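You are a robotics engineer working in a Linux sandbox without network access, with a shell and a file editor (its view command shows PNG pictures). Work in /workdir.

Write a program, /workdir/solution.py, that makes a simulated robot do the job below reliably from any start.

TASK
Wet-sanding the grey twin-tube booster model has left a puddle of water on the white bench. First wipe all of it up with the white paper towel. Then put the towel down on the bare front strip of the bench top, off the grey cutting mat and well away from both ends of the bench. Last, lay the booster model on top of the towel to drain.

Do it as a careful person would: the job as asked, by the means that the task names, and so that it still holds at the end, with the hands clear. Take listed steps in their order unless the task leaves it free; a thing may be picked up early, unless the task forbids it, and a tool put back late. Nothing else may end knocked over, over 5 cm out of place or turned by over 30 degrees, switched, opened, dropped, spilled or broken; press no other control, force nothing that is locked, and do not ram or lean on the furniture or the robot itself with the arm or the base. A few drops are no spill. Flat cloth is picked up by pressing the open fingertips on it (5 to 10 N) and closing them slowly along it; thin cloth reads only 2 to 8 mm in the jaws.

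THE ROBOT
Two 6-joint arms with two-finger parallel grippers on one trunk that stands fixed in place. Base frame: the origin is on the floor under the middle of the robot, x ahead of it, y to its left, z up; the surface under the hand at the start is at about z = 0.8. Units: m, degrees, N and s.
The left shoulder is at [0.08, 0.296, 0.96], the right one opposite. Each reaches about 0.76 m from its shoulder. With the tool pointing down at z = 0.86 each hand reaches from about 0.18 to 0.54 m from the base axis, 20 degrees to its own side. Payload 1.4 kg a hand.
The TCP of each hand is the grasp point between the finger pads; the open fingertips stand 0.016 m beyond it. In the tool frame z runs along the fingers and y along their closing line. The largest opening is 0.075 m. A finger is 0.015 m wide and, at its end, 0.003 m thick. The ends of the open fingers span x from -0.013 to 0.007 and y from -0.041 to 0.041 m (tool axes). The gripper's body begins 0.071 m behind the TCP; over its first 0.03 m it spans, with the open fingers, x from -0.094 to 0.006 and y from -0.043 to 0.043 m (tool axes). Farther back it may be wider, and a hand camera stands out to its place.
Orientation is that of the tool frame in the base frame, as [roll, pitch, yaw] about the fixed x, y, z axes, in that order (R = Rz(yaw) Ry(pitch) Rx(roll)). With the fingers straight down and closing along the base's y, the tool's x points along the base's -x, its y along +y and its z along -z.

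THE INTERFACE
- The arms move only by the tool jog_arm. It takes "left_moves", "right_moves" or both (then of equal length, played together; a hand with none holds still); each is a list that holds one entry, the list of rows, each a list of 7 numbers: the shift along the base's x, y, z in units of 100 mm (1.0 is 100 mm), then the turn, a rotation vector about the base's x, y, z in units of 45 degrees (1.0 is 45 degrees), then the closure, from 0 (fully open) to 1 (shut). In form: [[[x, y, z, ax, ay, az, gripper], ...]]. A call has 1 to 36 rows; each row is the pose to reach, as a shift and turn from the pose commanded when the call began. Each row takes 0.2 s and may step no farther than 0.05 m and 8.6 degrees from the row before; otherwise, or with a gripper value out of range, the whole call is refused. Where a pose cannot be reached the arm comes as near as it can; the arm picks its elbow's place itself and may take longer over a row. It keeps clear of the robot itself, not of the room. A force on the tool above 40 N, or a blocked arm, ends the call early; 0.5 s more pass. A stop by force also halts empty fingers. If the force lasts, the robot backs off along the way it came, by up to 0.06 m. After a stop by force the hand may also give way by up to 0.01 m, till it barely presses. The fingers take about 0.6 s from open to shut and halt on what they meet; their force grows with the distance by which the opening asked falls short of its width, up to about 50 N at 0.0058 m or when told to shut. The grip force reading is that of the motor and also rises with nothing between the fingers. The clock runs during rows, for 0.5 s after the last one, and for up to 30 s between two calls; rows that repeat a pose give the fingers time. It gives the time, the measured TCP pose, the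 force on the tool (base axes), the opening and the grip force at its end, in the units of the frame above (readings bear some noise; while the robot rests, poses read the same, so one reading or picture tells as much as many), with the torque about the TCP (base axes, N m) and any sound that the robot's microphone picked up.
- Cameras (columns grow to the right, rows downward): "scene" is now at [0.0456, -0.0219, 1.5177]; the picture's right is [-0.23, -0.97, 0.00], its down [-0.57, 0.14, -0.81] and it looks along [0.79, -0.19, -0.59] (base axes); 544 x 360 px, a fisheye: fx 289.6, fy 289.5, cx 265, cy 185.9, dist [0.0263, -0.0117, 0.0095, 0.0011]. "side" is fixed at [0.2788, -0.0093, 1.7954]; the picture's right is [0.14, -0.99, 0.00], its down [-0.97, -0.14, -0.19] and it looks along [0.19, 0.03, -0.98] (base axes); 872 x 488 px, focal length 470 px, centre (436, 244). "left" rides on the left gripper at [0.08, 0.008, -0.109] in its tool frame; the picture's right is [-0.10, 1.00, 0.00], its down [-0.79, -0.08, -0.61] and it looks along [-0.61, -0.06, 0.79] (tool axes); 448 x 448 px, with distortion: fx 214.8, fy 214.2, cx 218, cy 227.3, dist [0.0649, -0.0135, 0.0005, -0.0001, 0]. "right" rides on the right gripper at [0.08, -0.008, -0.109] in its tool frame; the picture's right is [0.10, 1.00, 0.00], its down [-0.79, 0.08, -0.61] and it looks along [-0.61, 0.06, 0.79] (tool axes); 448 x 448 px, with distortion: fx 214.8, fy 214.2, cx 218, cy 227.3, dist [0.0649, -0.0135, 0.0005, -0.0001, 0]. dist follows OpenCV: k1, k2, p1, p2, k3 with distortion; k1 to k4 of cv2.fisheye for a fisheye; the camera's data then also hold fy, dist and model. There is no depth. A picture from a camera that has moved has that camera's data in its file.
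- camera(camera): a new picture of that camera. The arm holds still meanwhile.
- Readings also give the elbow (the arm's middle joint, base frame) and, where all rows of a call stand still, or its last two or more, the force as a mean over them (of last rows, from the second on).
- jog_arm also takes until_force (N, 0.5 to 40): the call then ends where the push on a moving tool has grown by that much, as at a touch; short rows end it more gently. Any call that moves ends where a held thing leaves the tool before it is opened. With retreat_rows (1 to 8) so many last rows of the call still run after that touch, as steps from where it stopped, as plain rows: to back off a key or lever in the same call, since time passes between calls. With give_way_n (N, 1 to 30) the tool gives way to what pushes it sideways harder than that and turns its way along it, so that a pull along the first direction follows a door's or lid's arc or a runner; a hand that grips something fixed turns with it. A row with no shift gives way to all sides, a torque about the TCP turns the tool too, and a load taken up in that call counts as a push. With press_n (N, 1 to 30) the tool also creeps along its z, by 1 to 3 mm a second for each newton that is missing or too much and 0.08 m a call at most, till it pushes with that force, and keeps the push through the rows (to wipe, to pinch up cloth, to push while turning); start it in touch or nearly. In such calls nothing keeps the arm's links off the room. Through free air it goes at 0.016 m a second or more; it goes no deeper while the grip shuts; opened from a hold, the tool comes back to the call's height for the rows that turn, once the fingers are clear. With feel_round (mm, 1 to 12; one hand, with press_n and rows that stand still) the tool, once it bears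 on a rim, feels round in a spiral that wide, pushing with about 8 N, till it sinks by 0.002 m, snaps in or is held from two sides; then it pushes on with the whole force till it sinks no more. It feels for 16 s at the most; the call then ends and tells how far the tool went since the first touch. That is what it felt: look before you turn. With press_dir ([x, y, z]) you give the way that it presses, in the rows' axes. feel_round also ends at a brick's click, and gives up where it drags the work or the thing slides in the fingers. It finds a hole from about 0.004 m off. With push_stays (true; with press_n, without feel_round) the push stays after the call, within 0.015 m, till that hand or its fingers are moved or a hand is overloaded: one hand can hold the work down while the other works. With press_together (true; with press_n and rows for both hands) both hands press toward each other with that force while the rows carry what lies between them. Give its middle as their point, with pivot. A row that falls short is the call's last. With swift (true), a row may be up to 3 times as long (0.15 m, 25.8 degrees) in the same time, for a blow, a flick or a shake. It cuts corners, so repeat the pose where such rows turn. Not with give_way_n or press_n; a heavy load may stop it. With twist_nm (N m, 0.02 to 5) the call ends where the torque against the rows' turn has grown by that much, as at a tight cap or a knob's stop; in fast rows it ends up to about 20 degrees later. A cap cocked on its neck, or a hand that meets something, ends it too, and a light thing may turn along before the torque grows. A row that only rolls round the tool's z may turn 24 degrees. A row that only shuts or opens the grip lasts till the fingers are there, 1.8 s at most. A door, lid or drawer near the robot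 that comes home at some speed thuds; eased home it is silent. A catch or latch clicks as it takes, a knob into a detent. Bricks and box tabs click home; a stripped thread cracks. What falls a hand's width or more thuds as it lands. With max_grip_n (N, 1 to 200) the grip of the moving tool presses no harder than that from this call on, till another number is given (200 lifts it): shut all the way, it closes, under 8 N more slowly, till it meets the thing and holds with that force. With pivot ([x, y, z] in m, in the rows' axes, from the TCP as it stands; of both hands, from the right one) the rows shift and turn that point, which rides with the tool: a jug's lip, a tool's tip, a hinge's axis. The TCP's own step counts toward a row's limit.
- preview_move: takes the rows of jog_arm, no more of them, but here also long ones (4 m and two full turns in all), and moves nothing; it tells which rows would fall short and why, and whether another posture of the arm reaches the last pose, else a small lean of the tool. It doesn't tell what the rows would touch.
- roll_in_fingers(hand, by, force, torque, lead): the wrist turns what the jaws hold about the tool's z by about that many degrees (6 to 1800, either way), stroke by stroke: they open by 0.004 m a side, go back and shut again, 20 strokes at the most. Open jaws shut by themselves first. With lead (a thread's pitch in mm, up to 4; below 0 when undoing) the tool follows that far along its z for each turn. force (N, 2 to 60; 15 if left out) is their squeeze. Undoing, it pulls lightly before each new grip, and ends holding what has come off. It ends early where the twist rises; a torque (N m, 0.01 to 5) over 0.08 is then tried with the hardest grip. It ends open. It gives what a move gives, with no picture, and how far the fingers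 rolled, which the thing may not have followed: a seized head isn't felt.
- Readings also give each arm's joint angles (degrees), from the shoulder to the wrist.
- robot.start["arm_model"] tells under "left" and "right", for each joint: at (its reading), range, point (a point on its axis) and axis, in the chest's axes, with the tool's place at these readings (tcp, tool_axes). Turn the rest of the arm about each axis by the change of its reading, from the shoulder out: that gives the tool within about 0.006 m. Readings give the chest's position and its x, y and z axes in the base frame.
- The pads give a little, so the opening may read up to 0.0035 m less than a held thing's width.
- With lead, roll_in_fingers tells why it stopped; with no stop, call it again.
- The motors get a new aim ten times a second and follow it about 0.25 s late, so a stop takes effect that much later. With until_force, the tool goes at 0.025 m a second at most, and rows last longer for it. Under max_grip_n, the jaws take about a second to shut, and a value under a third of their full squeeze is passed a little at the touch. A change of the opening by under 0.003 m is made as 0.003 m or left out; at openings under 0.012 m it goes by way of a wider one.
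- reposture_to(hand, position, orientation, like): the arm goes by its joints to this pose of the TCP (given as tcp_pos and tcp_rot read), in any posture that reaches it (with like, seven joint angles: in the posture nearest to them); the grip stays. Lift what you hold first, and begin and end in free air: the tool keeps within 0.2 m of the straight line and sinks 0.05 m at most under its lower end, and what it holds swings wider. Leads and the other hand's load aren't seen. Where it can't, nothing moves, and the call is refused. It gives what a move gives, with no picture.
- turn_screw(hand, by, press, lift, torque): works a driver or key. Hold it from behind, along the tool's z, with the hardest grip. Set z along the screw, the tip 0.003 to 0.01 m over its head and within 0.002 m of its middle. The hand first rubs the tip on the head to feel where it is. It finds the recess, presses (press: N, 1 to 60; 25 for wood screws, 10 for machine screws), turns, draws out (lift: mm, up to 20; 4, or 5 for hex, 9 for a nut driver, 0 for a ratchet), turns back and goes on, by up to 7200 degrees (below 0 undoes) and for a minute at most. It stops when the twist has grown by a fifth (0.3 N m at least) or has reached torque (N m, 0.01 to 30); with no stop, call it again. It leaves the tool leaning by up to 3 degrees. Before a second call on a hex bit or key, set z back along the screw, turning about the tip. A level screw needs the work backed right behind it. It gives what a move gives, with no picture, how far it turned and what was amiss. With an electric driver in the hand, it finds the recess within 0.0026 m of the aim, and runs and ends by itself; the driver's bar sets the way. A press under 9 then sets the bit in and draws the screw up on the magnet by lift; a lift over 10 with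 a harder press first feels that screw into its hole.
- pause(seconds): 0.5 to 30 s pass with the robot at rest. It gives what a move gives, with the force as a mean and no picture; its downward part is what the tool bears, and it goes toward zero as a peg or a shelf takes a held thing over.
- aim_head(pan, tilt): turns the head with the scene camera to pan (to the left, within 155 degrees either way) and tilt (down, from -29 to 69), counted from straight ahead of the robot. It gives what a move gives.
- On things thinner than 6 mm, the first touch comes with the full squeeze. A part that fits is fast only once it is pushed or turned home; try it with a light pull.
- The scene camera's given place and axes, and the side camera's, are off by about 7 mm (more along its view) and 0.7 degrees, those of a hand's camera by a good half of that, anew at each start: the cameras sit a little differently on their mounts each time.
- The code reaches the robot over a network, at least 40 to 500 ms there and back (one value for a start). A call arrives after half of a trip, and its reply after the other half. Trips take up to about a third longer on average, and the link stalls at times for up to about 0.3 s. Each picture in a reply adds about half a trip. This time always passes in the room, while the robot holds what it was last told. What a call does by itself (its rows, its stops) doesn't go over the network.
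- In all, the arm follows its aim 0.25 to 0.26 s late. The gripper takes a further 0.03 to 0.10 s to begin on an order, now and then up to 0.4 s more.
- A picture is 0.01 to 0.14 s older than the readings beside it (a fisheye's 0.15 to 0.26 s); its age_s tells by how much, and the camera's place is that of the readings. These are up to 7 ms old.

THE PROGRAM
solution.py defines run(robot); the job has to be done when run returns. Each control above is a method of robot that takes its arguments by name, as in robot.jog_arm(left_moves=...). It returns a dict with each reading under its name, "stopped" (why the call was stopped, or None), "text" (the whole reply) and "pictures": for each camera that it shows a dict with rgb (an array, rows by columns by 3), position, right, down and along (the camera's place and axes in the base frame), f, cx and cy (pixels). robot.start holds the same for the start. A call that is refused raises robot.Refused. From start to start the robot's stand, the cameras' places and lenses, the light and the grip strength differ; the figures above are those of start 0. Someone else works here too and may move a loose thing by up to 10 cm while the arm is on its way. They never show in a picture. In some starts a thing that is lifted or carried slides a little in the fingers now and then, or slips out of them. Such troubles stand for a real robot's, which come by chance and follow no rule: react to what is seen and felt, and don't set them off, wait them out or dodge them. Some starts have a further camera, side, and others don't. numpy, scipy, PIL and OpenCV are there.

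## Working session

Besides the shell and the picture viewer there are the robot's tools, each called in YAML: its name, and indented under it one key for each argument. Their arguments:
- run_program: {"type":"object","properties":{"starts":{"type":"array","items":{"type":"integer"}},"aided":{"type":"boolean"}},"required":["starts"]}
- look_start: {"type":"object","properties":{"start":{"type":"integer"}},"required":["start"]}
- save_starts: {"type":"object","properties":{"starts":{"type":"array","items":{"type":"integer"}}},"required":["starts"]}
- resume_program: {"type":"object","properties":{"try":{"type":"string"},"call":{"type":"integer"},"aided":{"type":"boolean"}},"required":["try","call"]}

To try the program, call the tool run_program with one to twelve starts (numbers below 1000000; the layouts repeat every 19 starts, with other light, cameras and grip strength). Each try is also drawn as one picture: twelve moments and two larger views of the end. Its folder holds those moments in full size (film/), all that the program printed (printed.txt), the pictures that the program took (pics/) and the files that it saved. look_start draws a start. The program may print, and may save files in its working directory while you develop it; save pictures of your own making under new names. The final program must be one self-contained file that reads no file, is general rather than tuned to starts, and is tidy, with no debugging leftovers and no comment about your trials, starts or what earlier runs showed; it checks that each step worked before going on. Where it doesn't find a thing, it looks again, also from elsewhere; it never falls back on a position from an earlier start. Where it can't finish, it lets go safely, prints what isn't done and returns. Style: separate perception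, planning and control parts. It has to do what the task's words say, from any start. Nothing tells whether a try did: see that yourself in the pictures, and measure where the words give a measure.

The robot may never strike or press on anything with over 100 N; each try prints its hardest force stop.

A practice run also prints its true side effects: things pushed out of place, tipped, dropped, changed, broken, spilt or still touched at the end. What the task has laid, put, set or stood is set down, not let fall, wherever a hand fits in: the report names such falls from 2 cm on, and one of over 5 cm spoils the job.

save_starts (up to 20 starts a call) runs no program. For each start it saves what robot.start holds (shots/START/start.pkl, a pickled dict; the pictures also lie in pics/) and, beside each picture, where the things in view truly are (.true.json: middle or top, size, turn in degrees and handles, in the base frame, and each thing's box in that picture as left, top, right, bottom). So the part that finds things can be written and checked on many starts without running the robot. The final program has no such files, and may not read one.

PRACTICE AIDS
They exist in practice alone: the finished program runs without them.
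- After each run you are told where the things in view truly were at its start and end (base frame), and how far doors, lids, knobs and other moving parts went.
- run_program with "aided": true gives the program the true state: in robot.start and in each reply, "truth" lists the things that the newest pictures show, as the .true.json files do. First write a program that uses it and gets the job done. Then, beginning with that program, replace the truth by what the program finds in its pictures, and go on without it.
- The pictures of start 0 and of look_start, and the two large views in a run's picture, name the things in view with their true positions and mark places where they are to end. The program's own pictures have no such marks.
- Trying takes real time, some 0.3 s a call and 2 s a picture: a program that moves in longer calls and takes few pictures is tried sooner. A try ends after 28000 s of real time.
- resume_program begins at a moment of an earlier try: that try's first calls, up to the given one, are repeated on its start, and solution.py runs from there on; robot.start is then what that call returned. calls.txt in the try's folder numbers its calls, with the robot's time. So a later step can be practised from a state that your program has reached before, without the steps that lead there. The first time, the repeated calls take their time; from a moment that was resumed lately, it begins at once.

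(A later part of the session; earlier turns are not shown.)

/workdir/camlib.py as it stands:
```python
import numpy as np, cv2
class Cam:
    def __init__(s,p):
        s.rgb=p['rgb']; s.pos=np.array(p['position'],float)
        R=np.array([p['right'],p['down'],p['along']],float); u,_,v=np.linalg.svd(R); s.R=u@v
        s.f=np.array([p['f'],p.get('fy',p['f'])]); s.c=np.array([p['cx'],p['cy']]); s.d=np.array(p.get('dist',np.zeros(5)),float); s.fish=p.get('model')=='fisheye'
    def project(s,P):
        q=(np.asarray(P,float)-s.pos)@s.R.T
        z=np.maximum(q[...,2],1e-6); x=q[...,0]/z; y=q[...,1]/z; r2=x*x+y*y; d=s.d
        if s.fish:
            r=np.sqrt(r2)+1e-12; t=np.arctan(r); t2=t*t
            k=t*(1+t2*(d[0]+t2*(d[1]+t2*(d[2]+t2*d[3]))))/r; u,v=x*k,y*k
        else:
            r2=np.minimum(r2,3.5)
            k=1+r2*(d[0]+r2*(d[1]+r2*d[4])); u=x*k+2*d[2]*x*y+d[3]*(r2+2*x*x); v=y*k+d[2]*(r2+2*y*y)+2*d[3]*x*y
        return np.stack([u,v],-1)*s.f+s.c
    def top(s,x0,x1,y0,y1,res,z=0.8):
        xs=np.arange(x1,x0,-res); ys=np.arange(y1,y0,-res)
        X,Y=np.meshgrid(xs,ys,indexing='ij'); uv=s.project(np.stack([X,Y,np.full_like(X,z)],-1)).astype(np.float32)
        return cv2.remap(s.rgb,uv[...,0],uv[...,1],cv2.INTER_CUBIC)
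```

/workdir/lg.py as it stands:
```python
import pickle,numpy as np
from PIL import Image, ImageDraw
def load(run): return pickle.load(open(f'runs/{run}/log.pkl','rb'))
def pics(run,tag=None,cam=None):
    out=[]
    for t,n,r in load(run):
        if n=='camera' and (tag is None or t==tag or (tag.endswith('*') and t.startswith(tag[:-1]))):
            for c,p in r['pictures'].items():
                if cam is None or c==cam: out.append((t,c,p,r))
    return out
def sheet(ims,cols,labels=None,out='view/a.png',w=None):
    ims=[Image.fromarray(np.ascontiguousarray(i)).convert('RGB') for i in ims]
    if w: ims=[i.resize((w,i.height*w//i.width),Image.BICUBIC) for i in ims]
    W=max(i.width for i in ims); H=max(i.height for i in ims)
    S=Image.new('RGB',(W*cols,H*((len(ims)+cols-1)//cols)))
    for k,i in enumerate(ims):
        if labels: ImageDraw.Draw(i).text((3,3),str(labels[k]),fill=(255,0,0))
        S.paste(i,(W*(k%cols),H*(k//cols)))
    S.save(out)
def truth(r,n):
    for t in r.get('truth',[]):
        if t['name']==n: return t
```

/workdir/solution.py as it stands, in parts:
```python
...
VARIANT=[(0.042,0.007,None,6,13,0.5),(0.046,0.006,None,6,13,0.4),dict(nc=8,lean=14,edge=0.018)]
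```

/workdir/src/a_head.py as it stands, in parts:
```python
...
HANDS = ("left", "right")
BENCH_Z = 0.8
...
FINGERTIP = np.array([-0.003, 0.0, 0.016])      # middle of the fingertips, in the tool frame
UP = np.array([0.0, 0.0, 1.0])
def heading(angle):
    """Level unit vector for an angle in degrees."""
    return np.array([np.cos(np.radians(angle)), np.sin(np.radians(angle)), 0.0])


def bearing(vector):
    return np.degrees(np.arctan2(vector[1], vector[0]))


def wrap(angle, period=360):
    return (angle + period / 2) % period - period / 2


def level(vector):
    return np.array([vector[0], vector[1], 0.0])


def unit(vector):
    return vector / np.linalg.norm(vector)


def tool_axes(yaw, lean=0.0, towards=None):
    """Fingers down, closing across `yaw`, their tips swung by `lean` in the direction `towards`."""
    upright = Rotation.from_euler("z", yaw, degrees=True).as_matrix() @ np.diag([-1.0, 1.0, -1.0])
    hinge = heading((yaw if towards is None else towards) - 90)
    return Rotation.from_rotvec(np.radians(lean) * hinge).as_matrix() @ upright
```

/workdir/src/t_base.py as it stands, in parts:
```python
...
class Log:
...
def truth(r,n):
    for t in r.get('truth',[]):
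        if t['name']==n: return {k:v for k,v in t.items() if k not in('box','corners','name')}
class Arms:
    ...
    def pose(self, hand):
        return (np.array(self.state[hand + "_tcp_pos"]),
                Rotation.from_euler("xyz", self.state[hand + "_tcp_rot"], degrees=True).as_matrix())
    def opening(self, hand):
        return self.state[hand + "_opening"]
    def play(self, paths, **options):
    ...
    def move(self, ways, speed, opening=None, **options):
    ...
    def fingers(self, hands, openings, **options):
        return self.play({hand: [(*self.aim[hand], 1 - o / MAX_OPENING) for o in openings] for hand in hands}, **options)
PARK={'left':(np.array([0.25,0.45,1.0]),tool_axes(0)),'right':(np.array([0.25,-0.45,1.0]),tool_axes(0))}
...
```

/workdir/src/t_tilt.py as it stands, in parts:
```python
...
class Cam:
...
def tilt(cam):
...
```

```bash
cd /workdir && cat > src/t_exp.py <<'EOF'
def true_roll(a,x,h):
    v,sup,_=tilt(Cam(x['pictures'][h])); R=Rotation.from_rotvec(v).as_matrix()@a.pose(h)[1]
    return np.degrees(np.arcsin(R[2,1]))
def share(s,h,R,op):
    x=np.cross(R[:,1],UP); return np.array(s[h+'_torque'])@x/(max(s[h+'_ft_force'][2],2)*op/2)
def attempt(r,a,op=0.046,inside=0.006,roll=0,F=7,npress=10,back=0.3,lean=20,edge=0.018,nc=6,gw=None,pic=False):
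    h='left'
    def towel(): return truth(r.camera(camera='scene'),'paper towel')
    D,C,B,A=np.array(r.T['own_corners'])
    K=B; v=unit(level(A-B)); u=np.cross(UP,v); u*=np.sign(u@(C-B)); yaw=bearing(v)
    tip=K+(op/2+inside)*u+edge*v; R=Rotation.from_rotvec(np.radians(roll)*heading(yaw)).as_matrix()@tool_axes(yaw,lean);  p=tip-R@FINGERTIP; p[2]=BENCH_Z+0.06
    a.move({h:[(p,R)]},0.2,op); e=level(a.pose(h)[0]-p)
    a.move({h:[(p-0.028*UP,R)]},0.08); s0=a.state
    P=dict(press_n=F,press_dir=[float(x) for x in unit(-UP-back*heading(yaw))])
    if gw: P['give_way_n']=gw
    a.fingers([h],[op]*npress,**P); s1=a.state; r.tag='pressed'; R1=a.pose(h)[1]
    if pic: r.camera(camera=h)
    a.fingers([h],np.linspace(op,0,nc+1)[1:],**P); s2=a.state; r.tag='pinched'
    if pic: r.camera(camera=h)
    a.aim[h]=(a.aim[h][0],R); a.move({h:[(a.aim[h][0]+0.045*UP,R)]},0.08); o=a.opening(h); a.aim[h]=(a.pose(h)[0]+0.005*UP,R)
    ok=o>0.0002
    if ok:
        a.move({h:[(np.array([*s2[h+'_tcp_pos'][:2],s2[h+'_tcp_pos'][2]+0.004]),R)]},0.08)
        a.fingers([h],[0]*4+list(np.linspace(0,op,5))+[op],press_n=4,press_dir=P['press_dir']); a.move({h:[(a.aim[h][0]+0.06*UP,R)]},0.1); a.aim[h]=(a.pose(h)[0]+0.005*UP,R)
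    r.tag='after'; r.T=T=towel(); K2=np.array(T['own_corners'][2])
    print('op%.0f in%.0f r%+d F%d gw%s'%(op*1000,inside*1000,roll,F,gw),'OK  ' if ok else 'MISS',o,'rr %.1f'%np.degrees(np.arcsin(R1[2,1])),'sh %.1f %.1f'%(share(s1,h,R,op),(np.subtract(s1[h+'_torque'],s0[h+'_torque'])@np.cross(R[:,1],UP))/(s1[h+'_ft_force'][2]*op/2)),'Fz',s1[h+'_ft_force'][2],'dK',((K2-K)*1000).round(),T['lies_open'])
    return ok
def run(robot):
    r=Log(robot); t0=time.time()
    try:
        r.start=r.pause(seconds=0.5); a=Arms(r); a.grip['right']=1; a.grip['left']=1
        r.T=truth(r.camera(camera='scene'),'paper towel')
        for v in VARIANT: attempt(r,a,**v)
    finally:
        pickle.dump(r.log,open('log.pkl','wb')); print('real',round(time.time()-t0))
EOF
cat > mk.sh <<'EOF'
(cat src/a_head.py src/t_base.py src/t_tilt.py src/${2:-t_exp}.py; echo "VARIANT=$1") > solution.py
EOF
sh mk.sh "[dict(roll=x,F=F,gw=gw) for F,gw in((7,None),(11,None),(8,2)) for x in(-3,3,0,-6,6)]"
```

```text
(no output)
```

resume_program:
  try: "028_start22"
  call: 14
  aided: true

```text
start 22: the program ran to its end; ended at 203 s after 113 calls; force stops 0; side effects: paper towel is still touched; paper towel was laid on the spill, not wiped over it; picture: runs/029_start22/film.png
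truly, at the start (base frame, m): paper towel middle [0.61, -0.06, 0.802], its own corners [[0.475, -0.146, 0.803], [0.754, -0.129, 0.803], [0.745, 0.026, 0.802], [0.466, 0.009, 0.803]], 100% lying open; bench front top [0.345, 0.05, 0.8], turned -90.0 degrees; twin booster model middle [0.603, 0.147, 0.818], turned -126.0 degrees; display base middle [0.58, -0.225, 0.81], turned -90.0 degrees; curled sandpaper middle [0.66, 0.123, 0.804], its own corners [[0.66, 0.152, 0.802], [0.634, 0.112, 0.802], [0.661, 0.095, 0.802], [0.687, 0.135, 0.802]], 100% lying open
truly, at the end (base frame, m): paper towel middle [0.455, -0.179, 0.804], its own corners [[0.432, -0.321, 0.803], [0.532, -0.072, 0.806], [0.521, -0.065, 0.8], [0.345, -0.272, 0.804]], 53% lying open; bench front top [0.345, 0.05, 0.8], turned -90.0 degrees; twin booster model middle [0.616, 0.138, 0.818], turned -123.0 degrees; display base middle [0.58, -0.225, 0.81], turned -90.0 degrees; cutting mat middle [0.69, 0.096, 0.801], turned -86.0 degrees; wide brush middle [0.593, -0.316, 0.804], turned 1.0 degrees; curled sandpaper middle [0.677, 0.117, 0.804], its own corners [[0.674, 0.146, 0.802], [0.651, 0.104, 0.802], [0.679, 0.088, 0.802], [0.703, 0.13, 0.802]], 100% lying open; round brush middle [0.601, -0.344, 0.804], turned 4.0 degrees; fine brush middle [0.61, -0.377, 0.804], turned 7.0 degrees; water cup middle [0.783, 0.09, 0.821], turned -87.0 degrees; mixing cup middle [0.89, -0.115, 0.819], turned -90.0 degrees; rinse jar middle [0.78, -0.35, 0.837], turned -90.0 degrees; cement pot middle [0.875, -0.225, 0.823], turned -98.0 degrees; cement brush cap middle [0.875, -0.225, 0.831], turned -98.0 degrees; mixing cup middle [0.925, -0.165, 0.819], turned -90.0 degrees; thinner bottle middle [0.885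, -0.305, 0.861], turned -80.0 degrees
truly, parts that move: vice jaw slides from 0 (shut) to 80 (open) mm: 0 at the start, 0 to 0 on the way, 0 at the end; vice screw bar turns from 0 (shut) to 200 (open) degrees: 0 at the start, 0 to 0 on the way, 0 at the end; booth light switch turns from -13 (shut) to 13 (open) degrees: -13 at the start, -13 to -13 on the way, -13 at the end; booth fan switch turns from -13 (shut) to 13 (open) degrees: -13 at the start, -13 to -13 on the way, -13 at the end; black clamp handle turns from 0 (shut) to 40 (open) degrees: -0 at the start, -0 to -0 on the way, -0 at the end
op46 in6 r-3 F7 gwNone OK   0.0016 rr -2.1 sh 0.4 0.5 Fz 6.9 dK [28. -3.  0.] 0.82
op46 in6 r+3 F7 gwNone OK   0.0016 rr 3.3 sh -1.3 -0.7 Fz 7.3 dK [20.  0.  0.] 0.8
op46 in6 r+0 F7 gwNone OK   0.0016 rr 0.5 sh -1.4 -1.1 Fz 5.3 dK [ 8. -1.  0.] 0.76
op46 in6 r-6 F7 gwNone MISS 0.0 rr -5.4 sh 0.4 1.1 Fz 5.5 dK [13. -2.  0.] 0.68
op46 in6 r+6 F7 gwNone MISS 0.0 rr 6.6 sh -1.5 -1.2 Fz 7.5 dK [19. -4.  0.] 0.67
op46 in6 r-3 F11 gwNone OK   0.0014 rr -1.5 sh 0.6 0.3 Fz 8.8 dK [ 36. -15.   0.] 0.59
op46 in6 r+3 F11 gwNone MISS 0.0 rr -1.4 sh 0.9 1.0 Fz 9.3 dK [0. 0. 0.] 0.59
op46 in6 r+0 F11 gwNone MISS 0.0 rr -1.7 sh 0.1 0.7 Fz 2.9 dK [0. 0. 0.] 0.58
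op46 in6 r-6 F11 gwNone MISS 0.0 rr -2.3 sh 0.5 0.3 Fz 6.4 dK [0. 0. 0.] 0.58
op46 in6 r+6 F11 gwNone OK   0.0018 rr 12.3 sh -1.7 -0.8 Fz 6.5 dK [ 29. -15.   0.] 0.52
op46 in6 r-3 F8 gw2 OK   0.001 rr 8.8 sh -2.7 -2.9 Fz 1.7 dK [-7.  3.  0.] 0.54
op46 in6 r+3 F8 gw2 OK   0.0016 rr 19.4 sh -1.3 -1.0 Fz 6.5 dK [ 17. -11.   0.] 0.53
op46 in6 r+0 F8 gw2 MISS 0.0 rr 15.1 sh -2.5 -48.5 Fz 0.1 dK [0. 0. 0.] 0.53
op46 in6 r-6 F8 gw2 MISS 0.0 rr 14.7 sh -1.4 2.9 Fz -0.6 dK [0. 0. 0.] 0.53
op46 in6 r+6 F8 gw2 MISS 0.0 rr 30.3 sh -1.3 -1.2 Fz 6.5 dK [10. -8.  0.] 0.53
real 630
```

```bash
cd /workdir && cat > src/t_exp2.py <<'EOF'
def true_roll(a,x,h):
    v,sup,_=tilt(Cam(x['pictures'][h])); R=Rotation.from_rotvec(v).as_matrix()@a.pose(h)[1]
    return np.degrees(np.arcsin(R[2,1]))
def run(robot):
    r=Log(robot); t0=time.time(); h='left'
    op,inside,F,back,lean,edge=VARIANT
    try:
        r.start=r.pause(seconds=0.5); a=Arms(r); a.grip['right']=1; a.grip['left']=1
        D,C,B,A=np.array(truth(r.camera(camera='scene'),'paper towel')['own_corners'])
        K=B; v=unit(level(A-B)); u=np.cross(UP,v); u*=np.sign(u@(C-B)); yaw=bearing(v)
        tip=K+(op/2+inside)*u+edge*v
        def RR(roll): return Rotation.from_rotvec(np.radians(roll)*heading(yaw)).as_matrix()@tool_axes(yaw,lean)
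        R=RR(-5); p=tip-R@FINGERTIP; p[2]=BENCH_Z+0.06
        a.move({h:[(p,R)]},0.2,op); a.move({h:[(p-0.028*UP,R)]},0.08)
        P=dict(press_n=F,press_dir=[float(x) for x in unit(-UP-back*heading(yaw))])
        def show(k):
            s=a.state; Rm=a.pose(h)[1]; x=np.cross(Rm[:,1],UP)
            print('%+.0f rr %.1f T %.2f Fy %.1f Fz %.1f y %.1f z %.1f'%(k,np.degrees(np.arcsin(Rm[2,1])),np.array(s[h+'_torque'])@x,np.array(s[h+'_ft_force'])@Rm[:,1],s[h+'_ft_force'][2],1000*(a.pose(h)[0]-p)@Rm[:,1],1000*(a.pose(h)[0][2]-0.8)))
        show(-5); a.fingers([h],[op]*12,**P); show(-5)
        for k in list(range(-4,5))+list(range(3,-6,-1)):
            a.aim[h]=a.aim[h]; a.play({h:[(a.aim[h][0],RR(k),a.grip[h])]*3},**P); show(k)
        r.camera(camera=h)
    finally:
        pickle.dump(r.log,open('log.pkl','wb')); print('real',round(time.time()-t0))
EOF
sh mk.sh "(0.056,0.006,9,0.3,20,0.018)" t_exp2
```

```text
(no output)
```

resume_program:
  try: "028_start22"
  call: 14
  aided: true

```text
start 22: the program ran to its end; ended at 56 s after 24 calls; force stops 0; side effects: paper towel is still touched; paper towel was laid on the spill, not wiped over it; picture: runs/030_start22/film.png
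truly, at the start (base frame, m): paper towel middle [0.61, -0.06, 0.802], its own corners [[0.475, -0.146, 0.803], [0.754, -0.129, 0.803], [0.745, 0.026, 0.802], [0.466, 0.009, 0.803]], 100% lying open; bench front top [0.345, 0.05, 0.8], turned -90.0 degrees; twin booster model middle [0.603, 0.147, 0.818], turned -126.0 degrees; display base middle [0.58, -0.225, 0.81], turned -90.0 degrees; curled sandpaper middle [0.66, 0.123, 0.804], its own corners [[0.66, 0.152, 0.802], [0.634, 0.112, 0.802], [0.661, 0.095, 0.802], [0.687, 0.135, 0.802]], 100% lying open
truly, at the end (base frame, m): paper towel middle [0.407, -0.157, 0.803], its own corners [[0.461, -0.307, 0.804], [0.501, -0.03, 0.801], [0.349, -0.01, 0.8], [0.341, -0.285, 0.805]], 96% lying open; bench front top [0.345, 0.05, 0.8], turned -90.0 degrees; twin booster model middle [0.603, 0.147, 0.818], turned -126.0 degrees; display base middle [0.58, -0.225, 0.81], turned -90.0 degrees; wide brush middle [0.593, -0.316, 0.804], turned 1.0 degrees; round brush middle [0.601, -0.344, 0.804], turned 4.0 degrees; fine brush middle [0.61, -0.377, 0.804], turned 7.0 degrees; curled sandpaper middle [0.66, 0.123, 0.804], its own corners [[0.66, 0.152, 0.802], [0.634, 0.112, 0.802], [0.661, 0.095, 0.802], [0.687, 0.135, 0.802]], 100% lying open; cutting mat middle [0.672, 0.101, 0.801], turned -90.0 degrees; water cup middle [0.767, 0.09, 0.821], turned -90.0 degrees; rinse jar middle [0.78, -0.35, 0.837], turned -90.0 degrees
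truly, parts that move: black clamp handle turns from 0 (shut) to 40 (open) degrees: -0 at the start, -0 to -0 on the way, -0 at the end; shaker switch turns from -13 (shut) to 13 (open) degrees: -13 at the start, -13 to -13 on the way, -13 at the end
-5 rr -4.6 T -0.01 Fy 2.6 Fz 3.4 y 7.1 z 37.9
-5 rr -4.2 T 0.26 Fy 1.1 Fz 9.1 y 7.5 z 19.5
-4 rr -3.4 T 0.30 Fy -0.3 Fz 9.5 y 6.7 z 19.0
-3 rr -2.7 T 0.25 Fy -0.3 Fz 11.0 y 6.2 z 18.5
-2 rr -1.8 T 0.08 Fy -0.8 Fz 11.9 y 5.1 z 17.9
-1 rr -1.1 T -0.39 Fy 0.9 Fz 12.0 y 4.4 z 18.1
+0 rr -0.6 T -0.46 Fy 1.1 Fz 11.8 y 3.2 z 18.1
+1 rr 0.1 T -0.44 Fy 1.2 Fz 11.5 y 2.6 z 18.3
+2 rr 1.3 T -0.43 Fy -0.8 Fz 12.4 y 1.2 z 19.0
+3 rr 2.2 T -0.47 Fy -0.2 Fz 13.4 y 0.8 z 19.5
+4 rr 3.2 T -0.47 Fy 2.0 Fz 11.9 y 1.1 z 20.0
+3 rr 3.2 T -0.44 Fy -0.3 Fz 11.5 y 1.4 z 20.0
+2 rr 2.7 T -0.25 Fy -3.4 Fz 10.4 y 2.6 z 19.8
+1 rr 1.9 T -0.36 Fy -4.3 Fz 11.3 y 3.4 z 19.2
+0 rr 0.9 T -0.35 Fy -2.1 Fz 12.3 y 4.5 z 18.9
-1 rr -0.1 T -0.30 Fy -1.5 Fz 11.9 y 5.7 z 18.6
-2 rr -1.2 T -0.26 Fy -4.3 Fz 11.5 y 6.9 z 17.8
-3 rr -1.9 T 0.14 Fy -6.1 Fz 10.4 y 7.8 z 17.6
-4 rr -2.3 T 0.31 Fy -5.8 Fz 11.0 y 8.2 z 17.7
-5 rr -2.9 T 0.36 Fy -6.7 Fz 11.0 y 8.6 z 18.1
real 107
```

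```bash
cd /workdir && ls runs | tr '\n' ' ' && cat > src/t_exp2.py <<'EOF'
def pinch(r,a,h,tip,yaw,op=0.056,F=9,back=0.3,lean=20,nc=8,steps=1,tol=0.45):
    def RR(roll): return Rotation.from_rotvec(np.radians(roll)*heading(yaw)).as_matrix()@tool_axes(yaw,lean)
    roll=0; R=RR(roll); p=tip-R@FINGERTIP; p[2]=BENCH_Z+0.06
    a.move({h:[(p,R)]},0.2,op); a.move({h:[(p-0.028*UP,R)]},0.08)
    P=dict(press_n=F,press_dir=[float(x) for x in unit(-UP-back*heading(yaw))])
    out=[]
    def share(o):
        s=a.state; Rm=a.pose(h)[1]; x=np.cross(Rm[:,1],UP); v=np.array(s[h+'_torque'])@x/(F*o/2); out.append('%.1f:%.1f'%(roll,v)); return v
    a.fingers([h],[op]*12,**P); step=1.0; last=0
    for k in range(10):
        v=share(op)
        if abs(v)<tol: break
        if last*v<0: step/=2
        if step<0.2: break
        roll+=step*np.sign(v); last=v
        a.play({h:[(a.aim[h][0],RR(roll),a.grip[h])]*2},**P)
    r.tag='pressed'; r.camera(camera=h); out.append('|')
    for part in np.array_split(np.linspace(op,0,nc+1)[1:],steps):
        a.fingers([h],part,**P); share(op)
    r.tag='pinched'; r.camera(camera=h); R=RR(roll)
    a.move({h:[(a.aim[h][0]+0.05*UP,R)]},0.08); a.aim[h]=(a.pose(h)[0]+0.005*UP,R); o=a.opening(h)
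    print(h,'OK  ' if o>0.0002 else 'MISS',o,' '.join(out),'t',a.state['clock'])
    return o>0.0002
def run(robot):
    r=Log(robot); t0=time.time(); h='left'
    (inside,edge),K=VARIANT
    try:
        r.start=r.pause(seconds=0.5); a=Arms(r); a.grip['right']=1; a.grip['left']=1
        r.tag='pushed'; D,C,B,A=np.array(truth(r.camera(camera='scene'),'paper towel')['own_corners'])
        v=unit(level(A-B)); u=np.cross(UP,v); u*=np.sign(u@(C-B)); yaw=bearing(v)
        pinch(r,a,h,B+(K['op']/2+inside)*u+edge*v,yaw,**K)
        r.tag='after'; T=truth(r.camera(camera='scene'),'paper towel'); print(((np.array(T['own_corners'][2])-B)*1000).round(),T['lies_open'])
    finally:
        pickle.dump(r.log,open('log.pkl','wb')); print('real',round(time.time()-t0))
EOF
sh mk.sh "((0.006,0.018),dict(op=0.052))" t_exp2
```

```text
002_start2 003_start2 004_start2 005_start9 006_start9 007_start9 008_start9 009_start9 010_start9 011_start9 012_start9 013_start1 013_start3 014_start20 014_start21 014_start22 014_start23 014_start24 014_start25 014_start26 014_start27 014_start28 014_start29 015_start30 015_start31 015_start32 015_start33 016_start30 017_start33 018_start30 019_start30 020_start30 021_start20 021_start21 021_start22 021_start23 021_start26 021_start27 021_start31 021_start33 022_start22 023_start26 024_start33 025_start30 026_start30 027_start30 028_start22 028_start26 028_start30 028_start33 029_start22 030_start22 
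```

resume_program:
  try: "028_start22"
  call: 14
  aided: true

```text
start 22: the program ran to its end; ended at 42 s after 13 calls; force stops 0; side effects: paper towel is still touched; paper towel was laid on the spill, not wiped over it; picture: runs/031_start22/film.png
truly, at the start (base frame, m): paper towel middle [0.61, -0.06, 0.802], its own corners [[0.475, -0.146, 0.803], [0.754, -0.129, 0.803], [0.745, 0.026, 0.802], [0.466, 0.009, 0.803]], 100% lying open; bench front top [0.345, 0.05, 0.8], turned -90.0 degrees; twin booster model middle [0.603, 0.147, 0.818], turned -126.0 degrees; display base middle [0.58, -0.225, 0.81], turned -90.0 degrees; curled sandpaper middle [0.66, 0.123, 0.804], its own corners [[0.66, 0.152, 0.802], [0.634, 0.112, 0.802], [0.661, 0.095, 0.802], [0.687, 0.135, 0.802]], 100% lying open
truly, at the end (base frame, m): paper towel middle [0.4, -0.147, 0.805], its own corners [[0.458, -0.291, 0.804], [0.475, -0.012, 0.801], [0.373, -0.005, 0.804], [0.345, -0.275, 0.806]], 75% lying open; bench front top [0.345, 0.05, 0.8], turned -90.0 degrees; twin booster model middle [0.603, 0.147, 0.818], turned -126.0 degrees; display base middle [0.58, -0.225, 0.81], turned -90.0 degrees; wide brush middle [0.593, -0.316, 0.804], turned 1.0 degrees; round brush middle [0.601, -0.344, 0.804], turned 4.0 degrees; fine brush middle [0.61, -0.377, 0.804], turned 7.0 degrees; booth fan switch middle [0.604, -0.436, 0.831], turned to -13.0 degrees (shut -13.0, open 13.0); booth light switch middle [0.604, -0.464, 0.831], turned to -13.0 degrees (shut -13.0, open 13.0); curled sandpaper middle [0.66, 0.123, 0.804], its own corners [[0.66, 0.152, 0.802], [0.634, 0.112, 0.802], [0.661, 0.095, 0.802], [0.687, 0.135, 0.802]],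 100% lying open; cutting mat middle [0.672, 0.101, 0.801], turned -90.0 degrees; water cup middle [0.767, 0.09, 0.821], turned -90.0 degrees; rinse jar middle [0.78, -0.35, 0.837], turned -90.0 degrees
truly, parts that move: black clamp handle turns from 0 (shut) to 40 (open) degrees: -0 at the start, -0 to -0 on the way, -0 at the end; shaker switch turns from -13 (shut) to 13 (open) degrees: -13 at the start, -13 to -13 on the way, -13 at the end; booth fan switch turns from -13 (shut) to 13 (open) degrees: -13 at the start, -13 to -13 on the way, -13 at the end; booth light switch turns from -13 (shut) to 13 (open) degrees: -13 at the start, -13 to -13 on the way, -13 at the end
left OK   0.0016 0.0:-1.3 -1.0:-0.8 -2.0:-0.7 -3.0:-0.2 | -3.0:-0.3 t 41.5
[25.  4.  4.] 0.75
real 49
```

```bash
cd /workdir && cat > src/t_job.py <<'EOF'
def pinch(r,a,h,tip,yaw,op=0.052,F=9,back=0.3,lean=20,nc=8,tol=0.45,radial=False):
    def RR(roll): return Rotation.from_rotvec(np.radians(roll)*heading(yaw)).as_matrix()@tool_axes(yaw,lean)
    roll=0; R=RR(roll); p=tip-R@FINGERTIP; p[2]=BENCH_Z+0.11
    a.move({h:[(p,R)]},0.2,op); r.tag='hover110'; r.camera(camera=h)
    a.move({h:[(p-0.06*UP,R)]},0.1); r.tag='hover50'; r.camera(camera=h); e=level(a.pose(h)[0]-p)
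    a.move({h:[(p-0.078*UP-e,R)]},0.08)
    P=dict(press_n=F,press_dir=[float(x) for x in unit(-UP-back*heading(yaw))])
    out=[]
    def share(o):
        s=a.state; Rm=a.pose(h)[1]; x=np.cross(Rm[:,1],UP); v=np.array(s[h+'_torque'])@x/(F*o/2); out.append('%.1f:%.1f'%(roll,v)); return v
    a.fingers([h],[op]*12,**P); step=1.0; last=0
    for k in range(10):
        v=share(op)
        if abs(v)<tol: break
        if last*v<0: step/=2
        if step<0.2: break
        roll+=step*np.sign(v); last=v
        a.play({h:[(a.aim[h][0],RR(roll),a.grip[h])]*2},**P)
    r.tag='pressed'; r.camera(camera=h); d=(a.pose(h)[0]-p)*1000
    a.fingers([h],np.linspace(op,0,nc+1)[1:],**P)
    r.tag='pinched'; r.camera(camera=h); R=RR(roll)
    a.move({h:[(a.aim[h][0]+0.05*UP,R)]},0.08); a.aim[h]=(a.pose(h)[0]+0.005*UP,R); o=a.opening(h)
    print(h,'OK  ' if o>0.0002 else 'MISS',o,' '.join(out),'off %.0f %.0f'%(d@heading(yaw),d@heading(yaw+90)),'t',a.state['clock'])
    return o>0.0002
def job(r):
    a=Arms(r)
    def look(tag,c):
        r.tag=tag; x=r.camera(camera=c); return x
    def park(*hs): r.tag='park'; a.move({h:[PARK[h]] for h in hs},0.22)
    r.tag='park0'; a.move({h:[PARK[h]] for h in HANDS},0.22,0.0); a.state=r.aim_head(pan=0,tilt=52)
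    s=look('survey','scene'); T=truth(s,'paper towel'); y0=truth(s,'bench front')['centre'][1] if 'centre' in truth(s,'bench front') else truth(s,'bench front')['top'][1]
    D,C,B,A=np.array(T['own_corners']); u=unit(level(D-A)); v=unit(level(B-A)); op=0.046
    if not pinch(r,a,'right',A+(op/2+0.006)*u+0.02*v,bearing(v)+5,op=op,back=0.45): return
    p=a.pose('right')[0]; y=p[1]; Q=np.array([0.41,y-0.045,0.828])
    way=[(np.array([0.36,y-0.035,0.828]),tool_axes(20,12)),(np.array([0.195,y-0.055,0.828]),tool_axes(35,5))]
    way+=[(Q-0.215*heading(t),tool_axes(t+20,5)) for t in (15,30,45,60,72)]
    a.move({'right':way},0.09); T=truth(look('swung','scene'),'paper towel'); print('swung',a.pose('right')[0],T['own_corners'],T['lies_open'])
    a.move({'right':[(Q-0.145*heading(72),tool_axes(88,8))]},0.06); T=truth(look('pushed','scene'),'paper towel'); print('pushed',a.pose('right')[0],T['own_corners'],T['lies_open'])
    if a.opening('right')<0.0002: print('LOST A'); return
    D,C,B,A=np.array(T['own_corners']); v=unit(level(A-B)); u=np.cross(UP,v); u*=np.sign(u@(C-B)); op=0.05
    if not pinch(r,a,'left',B+(op/2+0.006)*u+0.018*v,bearing(v),op=op): return
    tips={h:a.pose(h)[0]+a.pose(h)[1]@FINGERTIP for h in HANDS}
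    want=np.linalg.norm(level(tips['left']-tips['right']))-0.002; span=want-0.004; print('span',want)
    def now(): return np.linalg.norm(level(np.subtract(*[a.pose(h)[0]+a.pose(h)[1]@FINGERTIP for h in HANDS])))
    RR={'left':tool_axes(-80,12,-30),'right':tool_axes(80,31,52)}
    def both(*w): return {h:[(np.array([x,y+sg*span/2,BENCH_Z+z])-RR[h]@FINGERTIP,RR[h]) for x,y,z in w] for h,sg in zip(HANDS,(1,-1))}
    def go(tag,sp,*w):
        nonlocal span
        r.tag=tag; ok=a.move(both(*w),sp); e=want-now(); span=min(span+0.7*e,want+0.02)
        if not ok: print('short',tag)
        if min(a.opening(h) for h in HANDS)<0.0002: print('LOST',tag); look('lost','scene'); raise RuntimeError('lost')
    ym=(tips['left'][1]+tips['right'][1])/2; py=y0+0.14; y1=py+0.02; y2=py-0.065
    go('up',0.08,(0.33,ym,0.15)); look('up','scene'); go('over',0.12,(0.245,ym+0.10,0.15),(0.245,y1,0.15)); look('over','scene')
    go('lay',0.05,(0.245,y1,0.12),(0.35,y1,0.004)); go('wipe',0.02,(0.43,y1,0.004)); look('wipe','scene'); a.state=r.pause(seconds=6); go('wipe',0.02,(0.485,y1,0.004))
    go('rise',0.04,(0.475,y1,0.08),(0.45,y1,0.15)); look('between','scene'); look('between','left'); look('between','right')
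    go('lay2',0.05,(0.47,y2,0.145)); go('lay2',0.05,(0.47,y2,0.115),(0.37,y2,0.004)); go('wipe2',0.02,(0.32,y2,0.004)); go('wipe2',0.02,(0.26,y2,0.004)); look('wiped','scene')
    r.tag='open'; a.fingers(HANDS,[0.01,0.02,0.03,0.03])
    r.tag='clear'; a.move({h:[(a.aim[h][0]+0.07*UP,a.aim[h][1]),PARK[h]] for h in HANDS},0.15)
    s=look('laid boo','scene'); T=truth(s,'paper towel'); B=truth(s,'twin booster model'); print('laid',T['centre'],T['own_corners'],T['lies_open'])
    h='left'; r.tag='inspect'; a.move({h:[(np.array([0.27,T['centre'][1],0.95]),tool_axes(-90,20,0))]},0.2); look('inspect',h)
    for back,sp in((0.10,0.2),(0.045,0.08)):
        for k in range(3):
            yaw=wrap(B['yaw']+126,180)-126; n=heading(yaw+90); c=np.array(B['centre'])-0.022*n; R=tool_axes(yaw,20,yaw+90); z=R[:,2]
            r.tag='over'; a.move({h:[(c-back*z,R)]},sp,0.044); B2=truth(look('boo%d'%(back*1000),h),'twin booster model') or B
            moved=np.linalg.norm(np.subtract(B2['centre'],B['centre'])); B=B2
            if moved<0.01: break
            print('MOVED',moved)
    e=a.pose(h)[0]-a.aim[h][0]; r.tag='down'
    a.move({h:[(c-0.008*z-e,R)]},0.03); look('boo down',h); r.tag='close'
    a.fingers([h],[0]*7,max_grip_n=15); look('boo held',h); r.tag='lift'
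    a.move({h:[(a.aim[h][0]+0.06*UP,R)]},0.06); look('boo lifted',h); T=truth(look('boo lifted','scene'),'paper towel') or T
    t=np.array(T['centre']); t[2]=0.817; t[0]-=0.025; R2=tool_axes(-90,20,0); z2=R2[:,2]; r.tag='carry'
    a.move({h:[(t+0.05*UP,R2)]},0.1); look('boo over',h); r.tag='lower'
    a.move({h:[(t-0.008*z2-0.010*UP,R2)]},0.025); look('boo low',h); r.tag='open'
    a.fingers([h],[0.036,0.042,0.042,0.042]); r.tag='away'
    a.move({h:[(a.aim[h][0]-0.06*z2,R2)]},0.06); look('boo left',h); park(h); look('end boo','scene')
def run(robot):
    r=Log(robot); t0=time.time()
    try: job(r)
    except RuntimeError as e: print(e)
    finally:
        pickle.dump(r.log,open('log.pkl','wb')); print('real',round(time.time()-t0))
EOF
sh mk.sh "0" t_job
```

```text
(no output)
```

run_program:
  starts: [26,22,30]
  aided: true

```text
start 26: the program ran to its end; ended at 46 s after 28 calls; force stops 0; side effects: paper towel is still touched; paper towel was laid on the spill, not wiped over it; picture: runs/032_start26/film.png
truly, at the start (base frame, m): paper towel middle [0.61, -0.16, 0.802], its own corners [[0.475, -0.246, 0.803], [0.754, -0.229, 0.803], [0.745, -0.074, 0.802], [0.466, -0.091, 0.803]], 100% lying open; bench front top [0.345, -0.05, 0.8], turned -90.0 degrees; twin booster model middle [0.603, 0.046, 0.818], turned -126.0 degrees; display base middle [0.58, -0.325, 0.81], turned -90.0 degrees; unpainted model wing middle [0.55, 0.375, 0.802], turned -95.0 degrees; black clamp handle middle [0.625, 0.305, 0.807], turned to -0.0 degrees (shut 0.0, open 40.0); spring clamp middle [0.637, 0.317, 0.807], turned -52.0 degrees; stirring stick middle [0.515, 0.47, 0.801], turned -87.0 degrees; curled sandpaper middle [0.66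, 0.023, 0.804], its own corners [[0.66, 0.052, 0.802], [0.634, 0.012, 0.802], [0.661, -0.006, 0.802], [0.687, 0.035, 0.802]], 100% lying open; cutting mat middle [0.672, 0.001, 0.801], turned -90.0 degrees; flat sandpaper middle [0.656, 0.301, 0.8], its own corners [[0.629, 0.316, 0.8], [0.651, 0.271, 0.8], [0.682, 0.286, 0.8], [0.66, 0.331, 0.8]], 100% lying open
truly, at the end (base frame, m): paper towel middle [0.415, -0.207, 0.803], its own corners [[0.444, -0.361, 0.803], [0.519, -0.097, 0.808], [0.372, -0.055, 0.8], [0.352, -0.32, 0.808]], 92% lying open; bench front top [0.345, -0.05, 0.8], turned -90.0 degrees; twin booster model middle [0.603, 0.046, 0.818], turned -126.0 degrees; display base middle [0.58, -0.325, 0.81], turned -90.0 degrees; wide brush middle [0.593, -0.417, 0.804], turned 1.0 degrees; round brush middle [0.601, -0.444, 0.804], turned 4.0 degrees; curled sandpaper middle [0.66, 0.023, 0.804], its own corners [[0.66, 0.052, 0.802], [0.634, 0.012, 0.802], [0.661, -0.006, 0.802], [0.687, 0.035, 0.802]], 100% lying open; cutting mat middle [0.672, 0.001, 0.801], turned -90.0 degrees; fine brush middle [0.61, -0.477, 0.804], turned 7.0 degrees; booth fan switch middle [0.604, -0.536, 0.831], turned to -13.0 degrees (shut -13.0, open 13.0); booth light switch middle [0.604, -0.564, 0.831], turned to -13.0 degrees (shut -13.0, open 13.0); water cup middle [0.767, -0.01, 0.821], turned -90.0 degrees; rinse jar middle [0.78, -0.45, 0.837], turned -90.0 degrees; primer jar middle [0.778, 0.186, 0.83], turned -73.0 degrees; primer jar lid middle [0.778, 0.186, 0.853], turned -73.0 degrees
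truly, parts that move: black clamp handle turns from 0 (shut) to 40 (open) degrees: -0 at the start, -0 to -0 on the way, -0 at the end; booth fan switch turns from -13 (shut) to 13 (open) degrees: -13 at the start, -13 to -13 on the way, -13 at the end; shaker switch turns from -13 (shut) to 13 (open) degrees: -13 at the start, -13 to -13 on the way, -13 at the end; booth light switch turns from -13 (shut) to 13 (open) degrees: -13 at the start, -13 to -13 on the way, -13 at the end; vice jaw slides from 0 (shut) to 80 (open) mm: 0 at the start, 0 to 0 on the way, 0 at the end; vice screw bar turns from 0 (shut) to 200 (open) degrees: 0 at the start, 0 to 0 on the way, 0 at the end
right OK   0.0017 0.0:-0.9 -1.0:-0.3 off -6 1 t 21.7
swung [ 0.2009 -0.1861  0.8328] [[0.212, -0.287, 0.804], [0.477, -0.2, 0.801], [0.424, -0.055, 0.8], [0.19, -0.186, 0.811]] 0.93
pushed [ 0.3618 -0.3129  0.8289] [[0.443, -0.361, 0.803], [0.519, -0.097, 0.808], [0.373, -0.054, 0.8], [0.351, -0.319, 0.808]] 0.92
left MISS 0.0 0.0:0.1 off -5 0 t 46.1
real 149

start 22: the program ran to its end; ended at 129 s after 75 calls; force stops 0; side effects: none; picture: runs/032_start22/film.png
truly, at the start (base frame, m): paper towel middle [0.61, -0.06, 0.802], its own corners [[0.475, -0.146, 0.803], [0.754, -0.129, 0.803], [0.745, 0.026, 0.802], [0.466, 0.009, 0.803]], 100% lying open; bench front top [0.345, 0.05, 0.8], turned -90.0 degrees; twin booster model middle [0.603, 0.147, 0.818], turned -126.0 degrees; display base middle [0.58, -0.225, 0.81], turned -90.0 degrees; curled sandpaper middle [0.66, 0.123, 0.804], its own corners [[0.66, 0.152, 0.802], [0.634, 0.112, 0.802], [0.661, 0.095, 0.802], [0.687, 0.135, 0.802]], 100% lying open
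truly, at the end (base frame, m): paper towel middle [0.313, 0.12, 0.801], its own corners [[0.348, -0.026, 0.8], [0.37, 0.232, 0.833], [0.268, 0.253, 0.8], [0.252, 0.004, 0.8]], 62% lying open; bench front top [0.345, 0.05, 0.8], turned -90.0 degrees; twin booster model middle [0.318, 0.117, 0.817], turned -91.0 degrees; vice jaw middle [0.282, -0.74, 0.85], slid to 0.0 (shut 0.0, open 0.08); vice screw bar middle [0.195, -0.74, 0.846], turned to 0.0 degrees (shut 0.0, open 200.0); stirring stick middle [0.515, 0.57, 0.801], turned -87.0 degrees; unpainted model wing middle [0.55, 0.475, 0.802], turned -95.0 degrees; booth light switch middle [0.604, -0.464, 0.831], turned to -13.0 degrees (shut -13.0, open 13.0); booth fan switch middle [0.604, -0.436, 0.831], turned to -13.0 degrees (shut -13.0, open 13.0); coarse sanding stick middle [0.575, 0.62, 0.804], turned -93.0 degrees; fine brush middle [0.61, -0.377, 0.804], turned 7.0 degrees; round brush middle [0.601, -0.344, 0.804], turned 4.0 degrees; black clamp handle middle [0.625, 0.405, 0.807], turned to -0.0 degrees (shut 0.0, open 40.0); wide brush middle [0.593, -0.316, 0.804], turned 1.0 degrees; spring clamp middle [0.637, 0.417, 0.807], turned -52.0 degrees
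truly, parts that move: vice jaw slides from 0 (shut) to 80 (open) mm: 0 at the start, 0 to 0 on the way, 0 at the end; vice screw bar turns from 0 (shut) to 200 (open) degrees: 0 at the start, 0 to 0 on the way, 0 at the end; booth light switch turns from -13 (shut) to 13 (open) degrees: -13 at the start, -13 to -13 on the way, -13 at the end; booth fan switch turns from -13 (shut) to 13 (open) degrees: -13 at the start, -13 to -13 on the way, -13 at the end; black clamp handle turns from 0 (shut) to 40 (open) degrees: -0 at the start, -0 to -0 on the way, -0 at the end
right OK   0.0016 0.0:-1.1 -1.0:-0.6 -2.0:0.1 off -7 4 t 20.6
swung [ 0.3363 -0.2716  0.8298] [[0.441, -0.291, 0.805], [0.453, -0.012, 0.801], [0.298, -0.01, 0.8], [0.335, -0.276, 0.814]] 0.95
pushed [ 0.3593 -0.2075  0.8315] [[0.452, -0.243, 0.804], [0.47, 0.036, 0.801], [0.315, 0.042, 0.8], [0.358, -0.211, 0.816]] 0.92
left OK   0.001 0.0:-1.4 -1.0:-1.0 -2.0:-0.7 -3.0:0.1 off -4 2 t 47.4
span 0.24256871829798365
laid [0.312, 0.12, 0.801] [[0.348, -0.026, 0.8], [0.37, 0.232, 0.833], [0.268, 0.254, 0.8], [0.251, 0.004, 0.8]] 0.62
real 323

start 30: the program ran to its end; ended at 121 s after 72 calls; force stops 0; side effects: none; picture: runs/032_start30/film.png
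truly, at the start (base frame, m): paper towel middle [0.61, -0.11, 0.802], its own corners [[0.475, -0.196, 0.803], [0.754, -0.179, 0.803], [0.745, -0.024, 0.802], [0.466, -0.041, 0.803]], 100% lying open; bench front top [0.345, 0.0, 0.8], turned -90.0 degrees; twin booster model middle [0.603, 0.096, 0.818], turned -126.0 degrees; display base middle [0.58, -0.275, 0.81], turned -90.0 degrees; curled sandpaper middle [0.66, 0.073, 0.804], its own corners [[0.66, 0.102, 0.802], [0.634, 0.062, 0.802], [0.661, 0.044, 0.802], [0.687, 0.085, 0.802]], 100% lying open; wide brush middle [0.593, -0.367, 0.804], turned 1.0 degrees; unpainted model wing middle [0.55, 0.425, 0.802], turned -95.0 degrees; cutting mat middle [0.672, 0.051, 0.801], turned -90.0 degrees; black clamp handle middle [0.625, 0.355, 0.807], turned to -0.0 degrees (shut 0.0, open 40.0); round brush middle [0.601, -0.394, 0.804], turned 4.0 degrees; spring clamp middle [0.637, 0.367, 0.807], turned -52.0 degrees
truly, at the end (base frame, m): paper towel middle [0.296, 0.067, 0.801], its own corners [[0.352, -0.071, 0.8], [0.322, 0.194, 0.819], [0.253, 0.207, 0.803], [0.251, -0.051, 0.8]], 56% lying open; bench front top [0.345, 0.0, 0.8], turned -90.0 degrees; twin booster model middle [0.294, 0.064, 0.817], turned -88.0 degrees; stirring stick middle [0.515, 0.52, 0.801], turned -87.0 degrees; unpainted model wing middle [0.55, 0.425, 0.802], turned -95.0 degrees; booth fan switch middle [0.604, -0.486, 0.831], turned to -13.0 degrees (shut -13.0, open 13.0); coarse sanding stick middle [0.575, 0.57, 0.804], turned -93.0 degrees; round brush middle [0.601, -0.394, 0.804], turned 4.0 degrees; fine brush middle [0.61, -0.427, 0.804], turned 7.0 degrees; wide brush middle [0.593, -0.367, 0.804], turned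 1.0 degrees; display base middle [0.58, -0.275, 0.81], turned -90.0 degrees; paint shaker cord middle [0.466, 0.754, 0.807]; paint shaker plug middle [0.35, 0.853, 0.88], turned 0.0 degrees; black clamp handle middle [0.625, 0.355, 0.807], turned to -0.0 degrees (shut 0.0, open 40.0); spring clamp middle [0.637, 0.367, 0.807], turned -52.0 degrees
truly, parts that move: black clamp handle turns from 0 (shut) to 40 (open) degrees: -0 at the start, -0 to -0 on the way, -0 at the end; vice jaw slides from 0 (shut) to 80 (open) mm: 0 at the start, 0 to 0 on the way, 0 at the end; vice screw bar turns from 0 (shut) to 200 (open) degrees: 0 at the start, 0 to 0 on the way, 0 at the end; booth fan switch turns from -13 (shut) to 13 (open) degrees: -13 at the start, -13 to -13 on the way, -13 at the end; booth light switch turns from -13 (shut) to 13 (open) degrees: -13 at the start, -13 to -13 on the way, -13 at the end
right OK   0.0016 0.0:-0.7 -1.0:0.1 off -5 2 t 17.8
swung [ 0.3448 -0.3221  0.8343] [[0.438, -0.347, 0.804], [0.461, -0.068, 0.801], [0.306, -0.06, 0.8], [0.333, -0.326, 0.812]] 0.94
pushed [ 0.3649 -0.2593  0.8337] [[0.456, -0.289, 0.804], [0.475, -0.011, 0.801], [0.32, -0.006, 0.8], [0.354, -0.265, 0.809]] 0.93
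left OK   0.0016 0.0:-0.7 -1.0:-0.2 off -0 2 t 41.0
span 0.24643066431170035
laid [0.296, 0.067, 0.802] [[0.352, -0.071, 0.8], [0.321, 0.194, 0.819], [0.252, 0.206, 0.803], [0.251, -0.051, 0.8]] 0.56
real 341
```

```bash
cd /workdir && python -c "
from lg import *
from camlib import Cam
for t,n,r in load('032_start26')[11:]:
    if n=='jog_arm': print(t,r['clock'],r['left_tcp_pos'],r['left_tcp_rot'],r['left_ft_force'],r['left_torque'],r['left_opening'],[x for x in r['text'].split('\n') if ':' not in x[:24] and 'allow' not in x], r['right_joint angles'] if r['clock']<36 else '')
ims=[];lab=[]
for run in ('032_start22','032_start30'):
    for tag in('up','over','wipe','between','wiped','laid boo','end boo'):
        for t,c,p,r in pics(run,tag,'scene'):
            ims.append(p['rgb'][120:340,110:400]); lab.append(run+t)
    ims.append(pics(run,'inspect')[0][2]['rgb'][60:400]);lab.append('insp')
sheet(ims,4,lab,w=430)
"
```

```text
pressed 19.8 [0.2475, 0.451, 0.9999] [179.3, 0.0, -179.7] [-1.5, -1.1, -1.8] [0.05, 0.01, 0.03] 0.0 [] [24.8, 35.7, 0.0, 97.1, 20.9, 97.2, 14.9]
pinched 21.7 [0.2475, 0.4511, 0.9999] [179.3, 0.0, -179.7] [-2.2, -1.7, -1.6] [0.05, 0.02, 0.02] 0.0 [] [24.8, 34.4, 0.0, 96.4, 31.3, 97.0, 14.9]
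pinched 25.9 [0.2477, 0.451, 1.0] [179.3, 0.0, -179.8] [-2.8, -1.8, -1.7] [0.07, 0.0, 0.04] 0.0 ["right hand out of reach, approached as far as the arm can: row 17 (row 17: the arm would meet the robot's body; short by 0.007 m and 0.0 degrees)"] [38.4, -4.6, 0.0, 144.0, 35.5, 90.4, 3.8]
swung 30.7 [0.2477, 0.4512, 1.0001] [179.3, 0.0, -179.7] [-2.3, -0.9, -0.8] [0.06, 0.01, 0.03] 0.0 [] [1.7, 15.7, 0.0, 122.0, 41.5, 82.6, -86.4]
pushed 34.7 [0.4047, -0.0632, 0.9134] [179.3, 19.9, 85.7] [-10.0, 8.9, -3.5] [0.0, -0.1, 0.11] 0.0505 [] [1.7, 15.7, 0.0, 122.0, 41.5, 82.6, -86.4]
hover110 36.5 [0.4057, -0.0654, 0.8575] [179.1, 20.1, 85.6] [4.3, -3.6, 2.5] [0.07, 0.01, 0.03] 0.0505 [] 
hover50 38.1 [0.4041, -0.0656, 0.8405] [179.1, 20.1, 85.5] [0.7, 0.0, 2.0] [0.06, -0.01, 0.02] 0.0505 [] 
hover50 41.3 [0.4036, -0.0613, 0.8205] [178.7, 20.6, 85.4] [4.0, -3.7, 9.8] [0.16, -0.04, 0.04] 0.0502 [] 
pressed 44.1 [0.4041, -0.062, 0.8205] [178.6, 21.6, 85.1] [1.1, -3.0, 10.2] [0.14, 0.02, 0.04] 0.0 [] 
pinched 46.1 [0.3975, -0.0543, 0.8342] [-178.9, 19.6, 86.0] [4.4, -4.6, -2.5] [-0.1, 0.01, 0.05] 0.0 [] 
```

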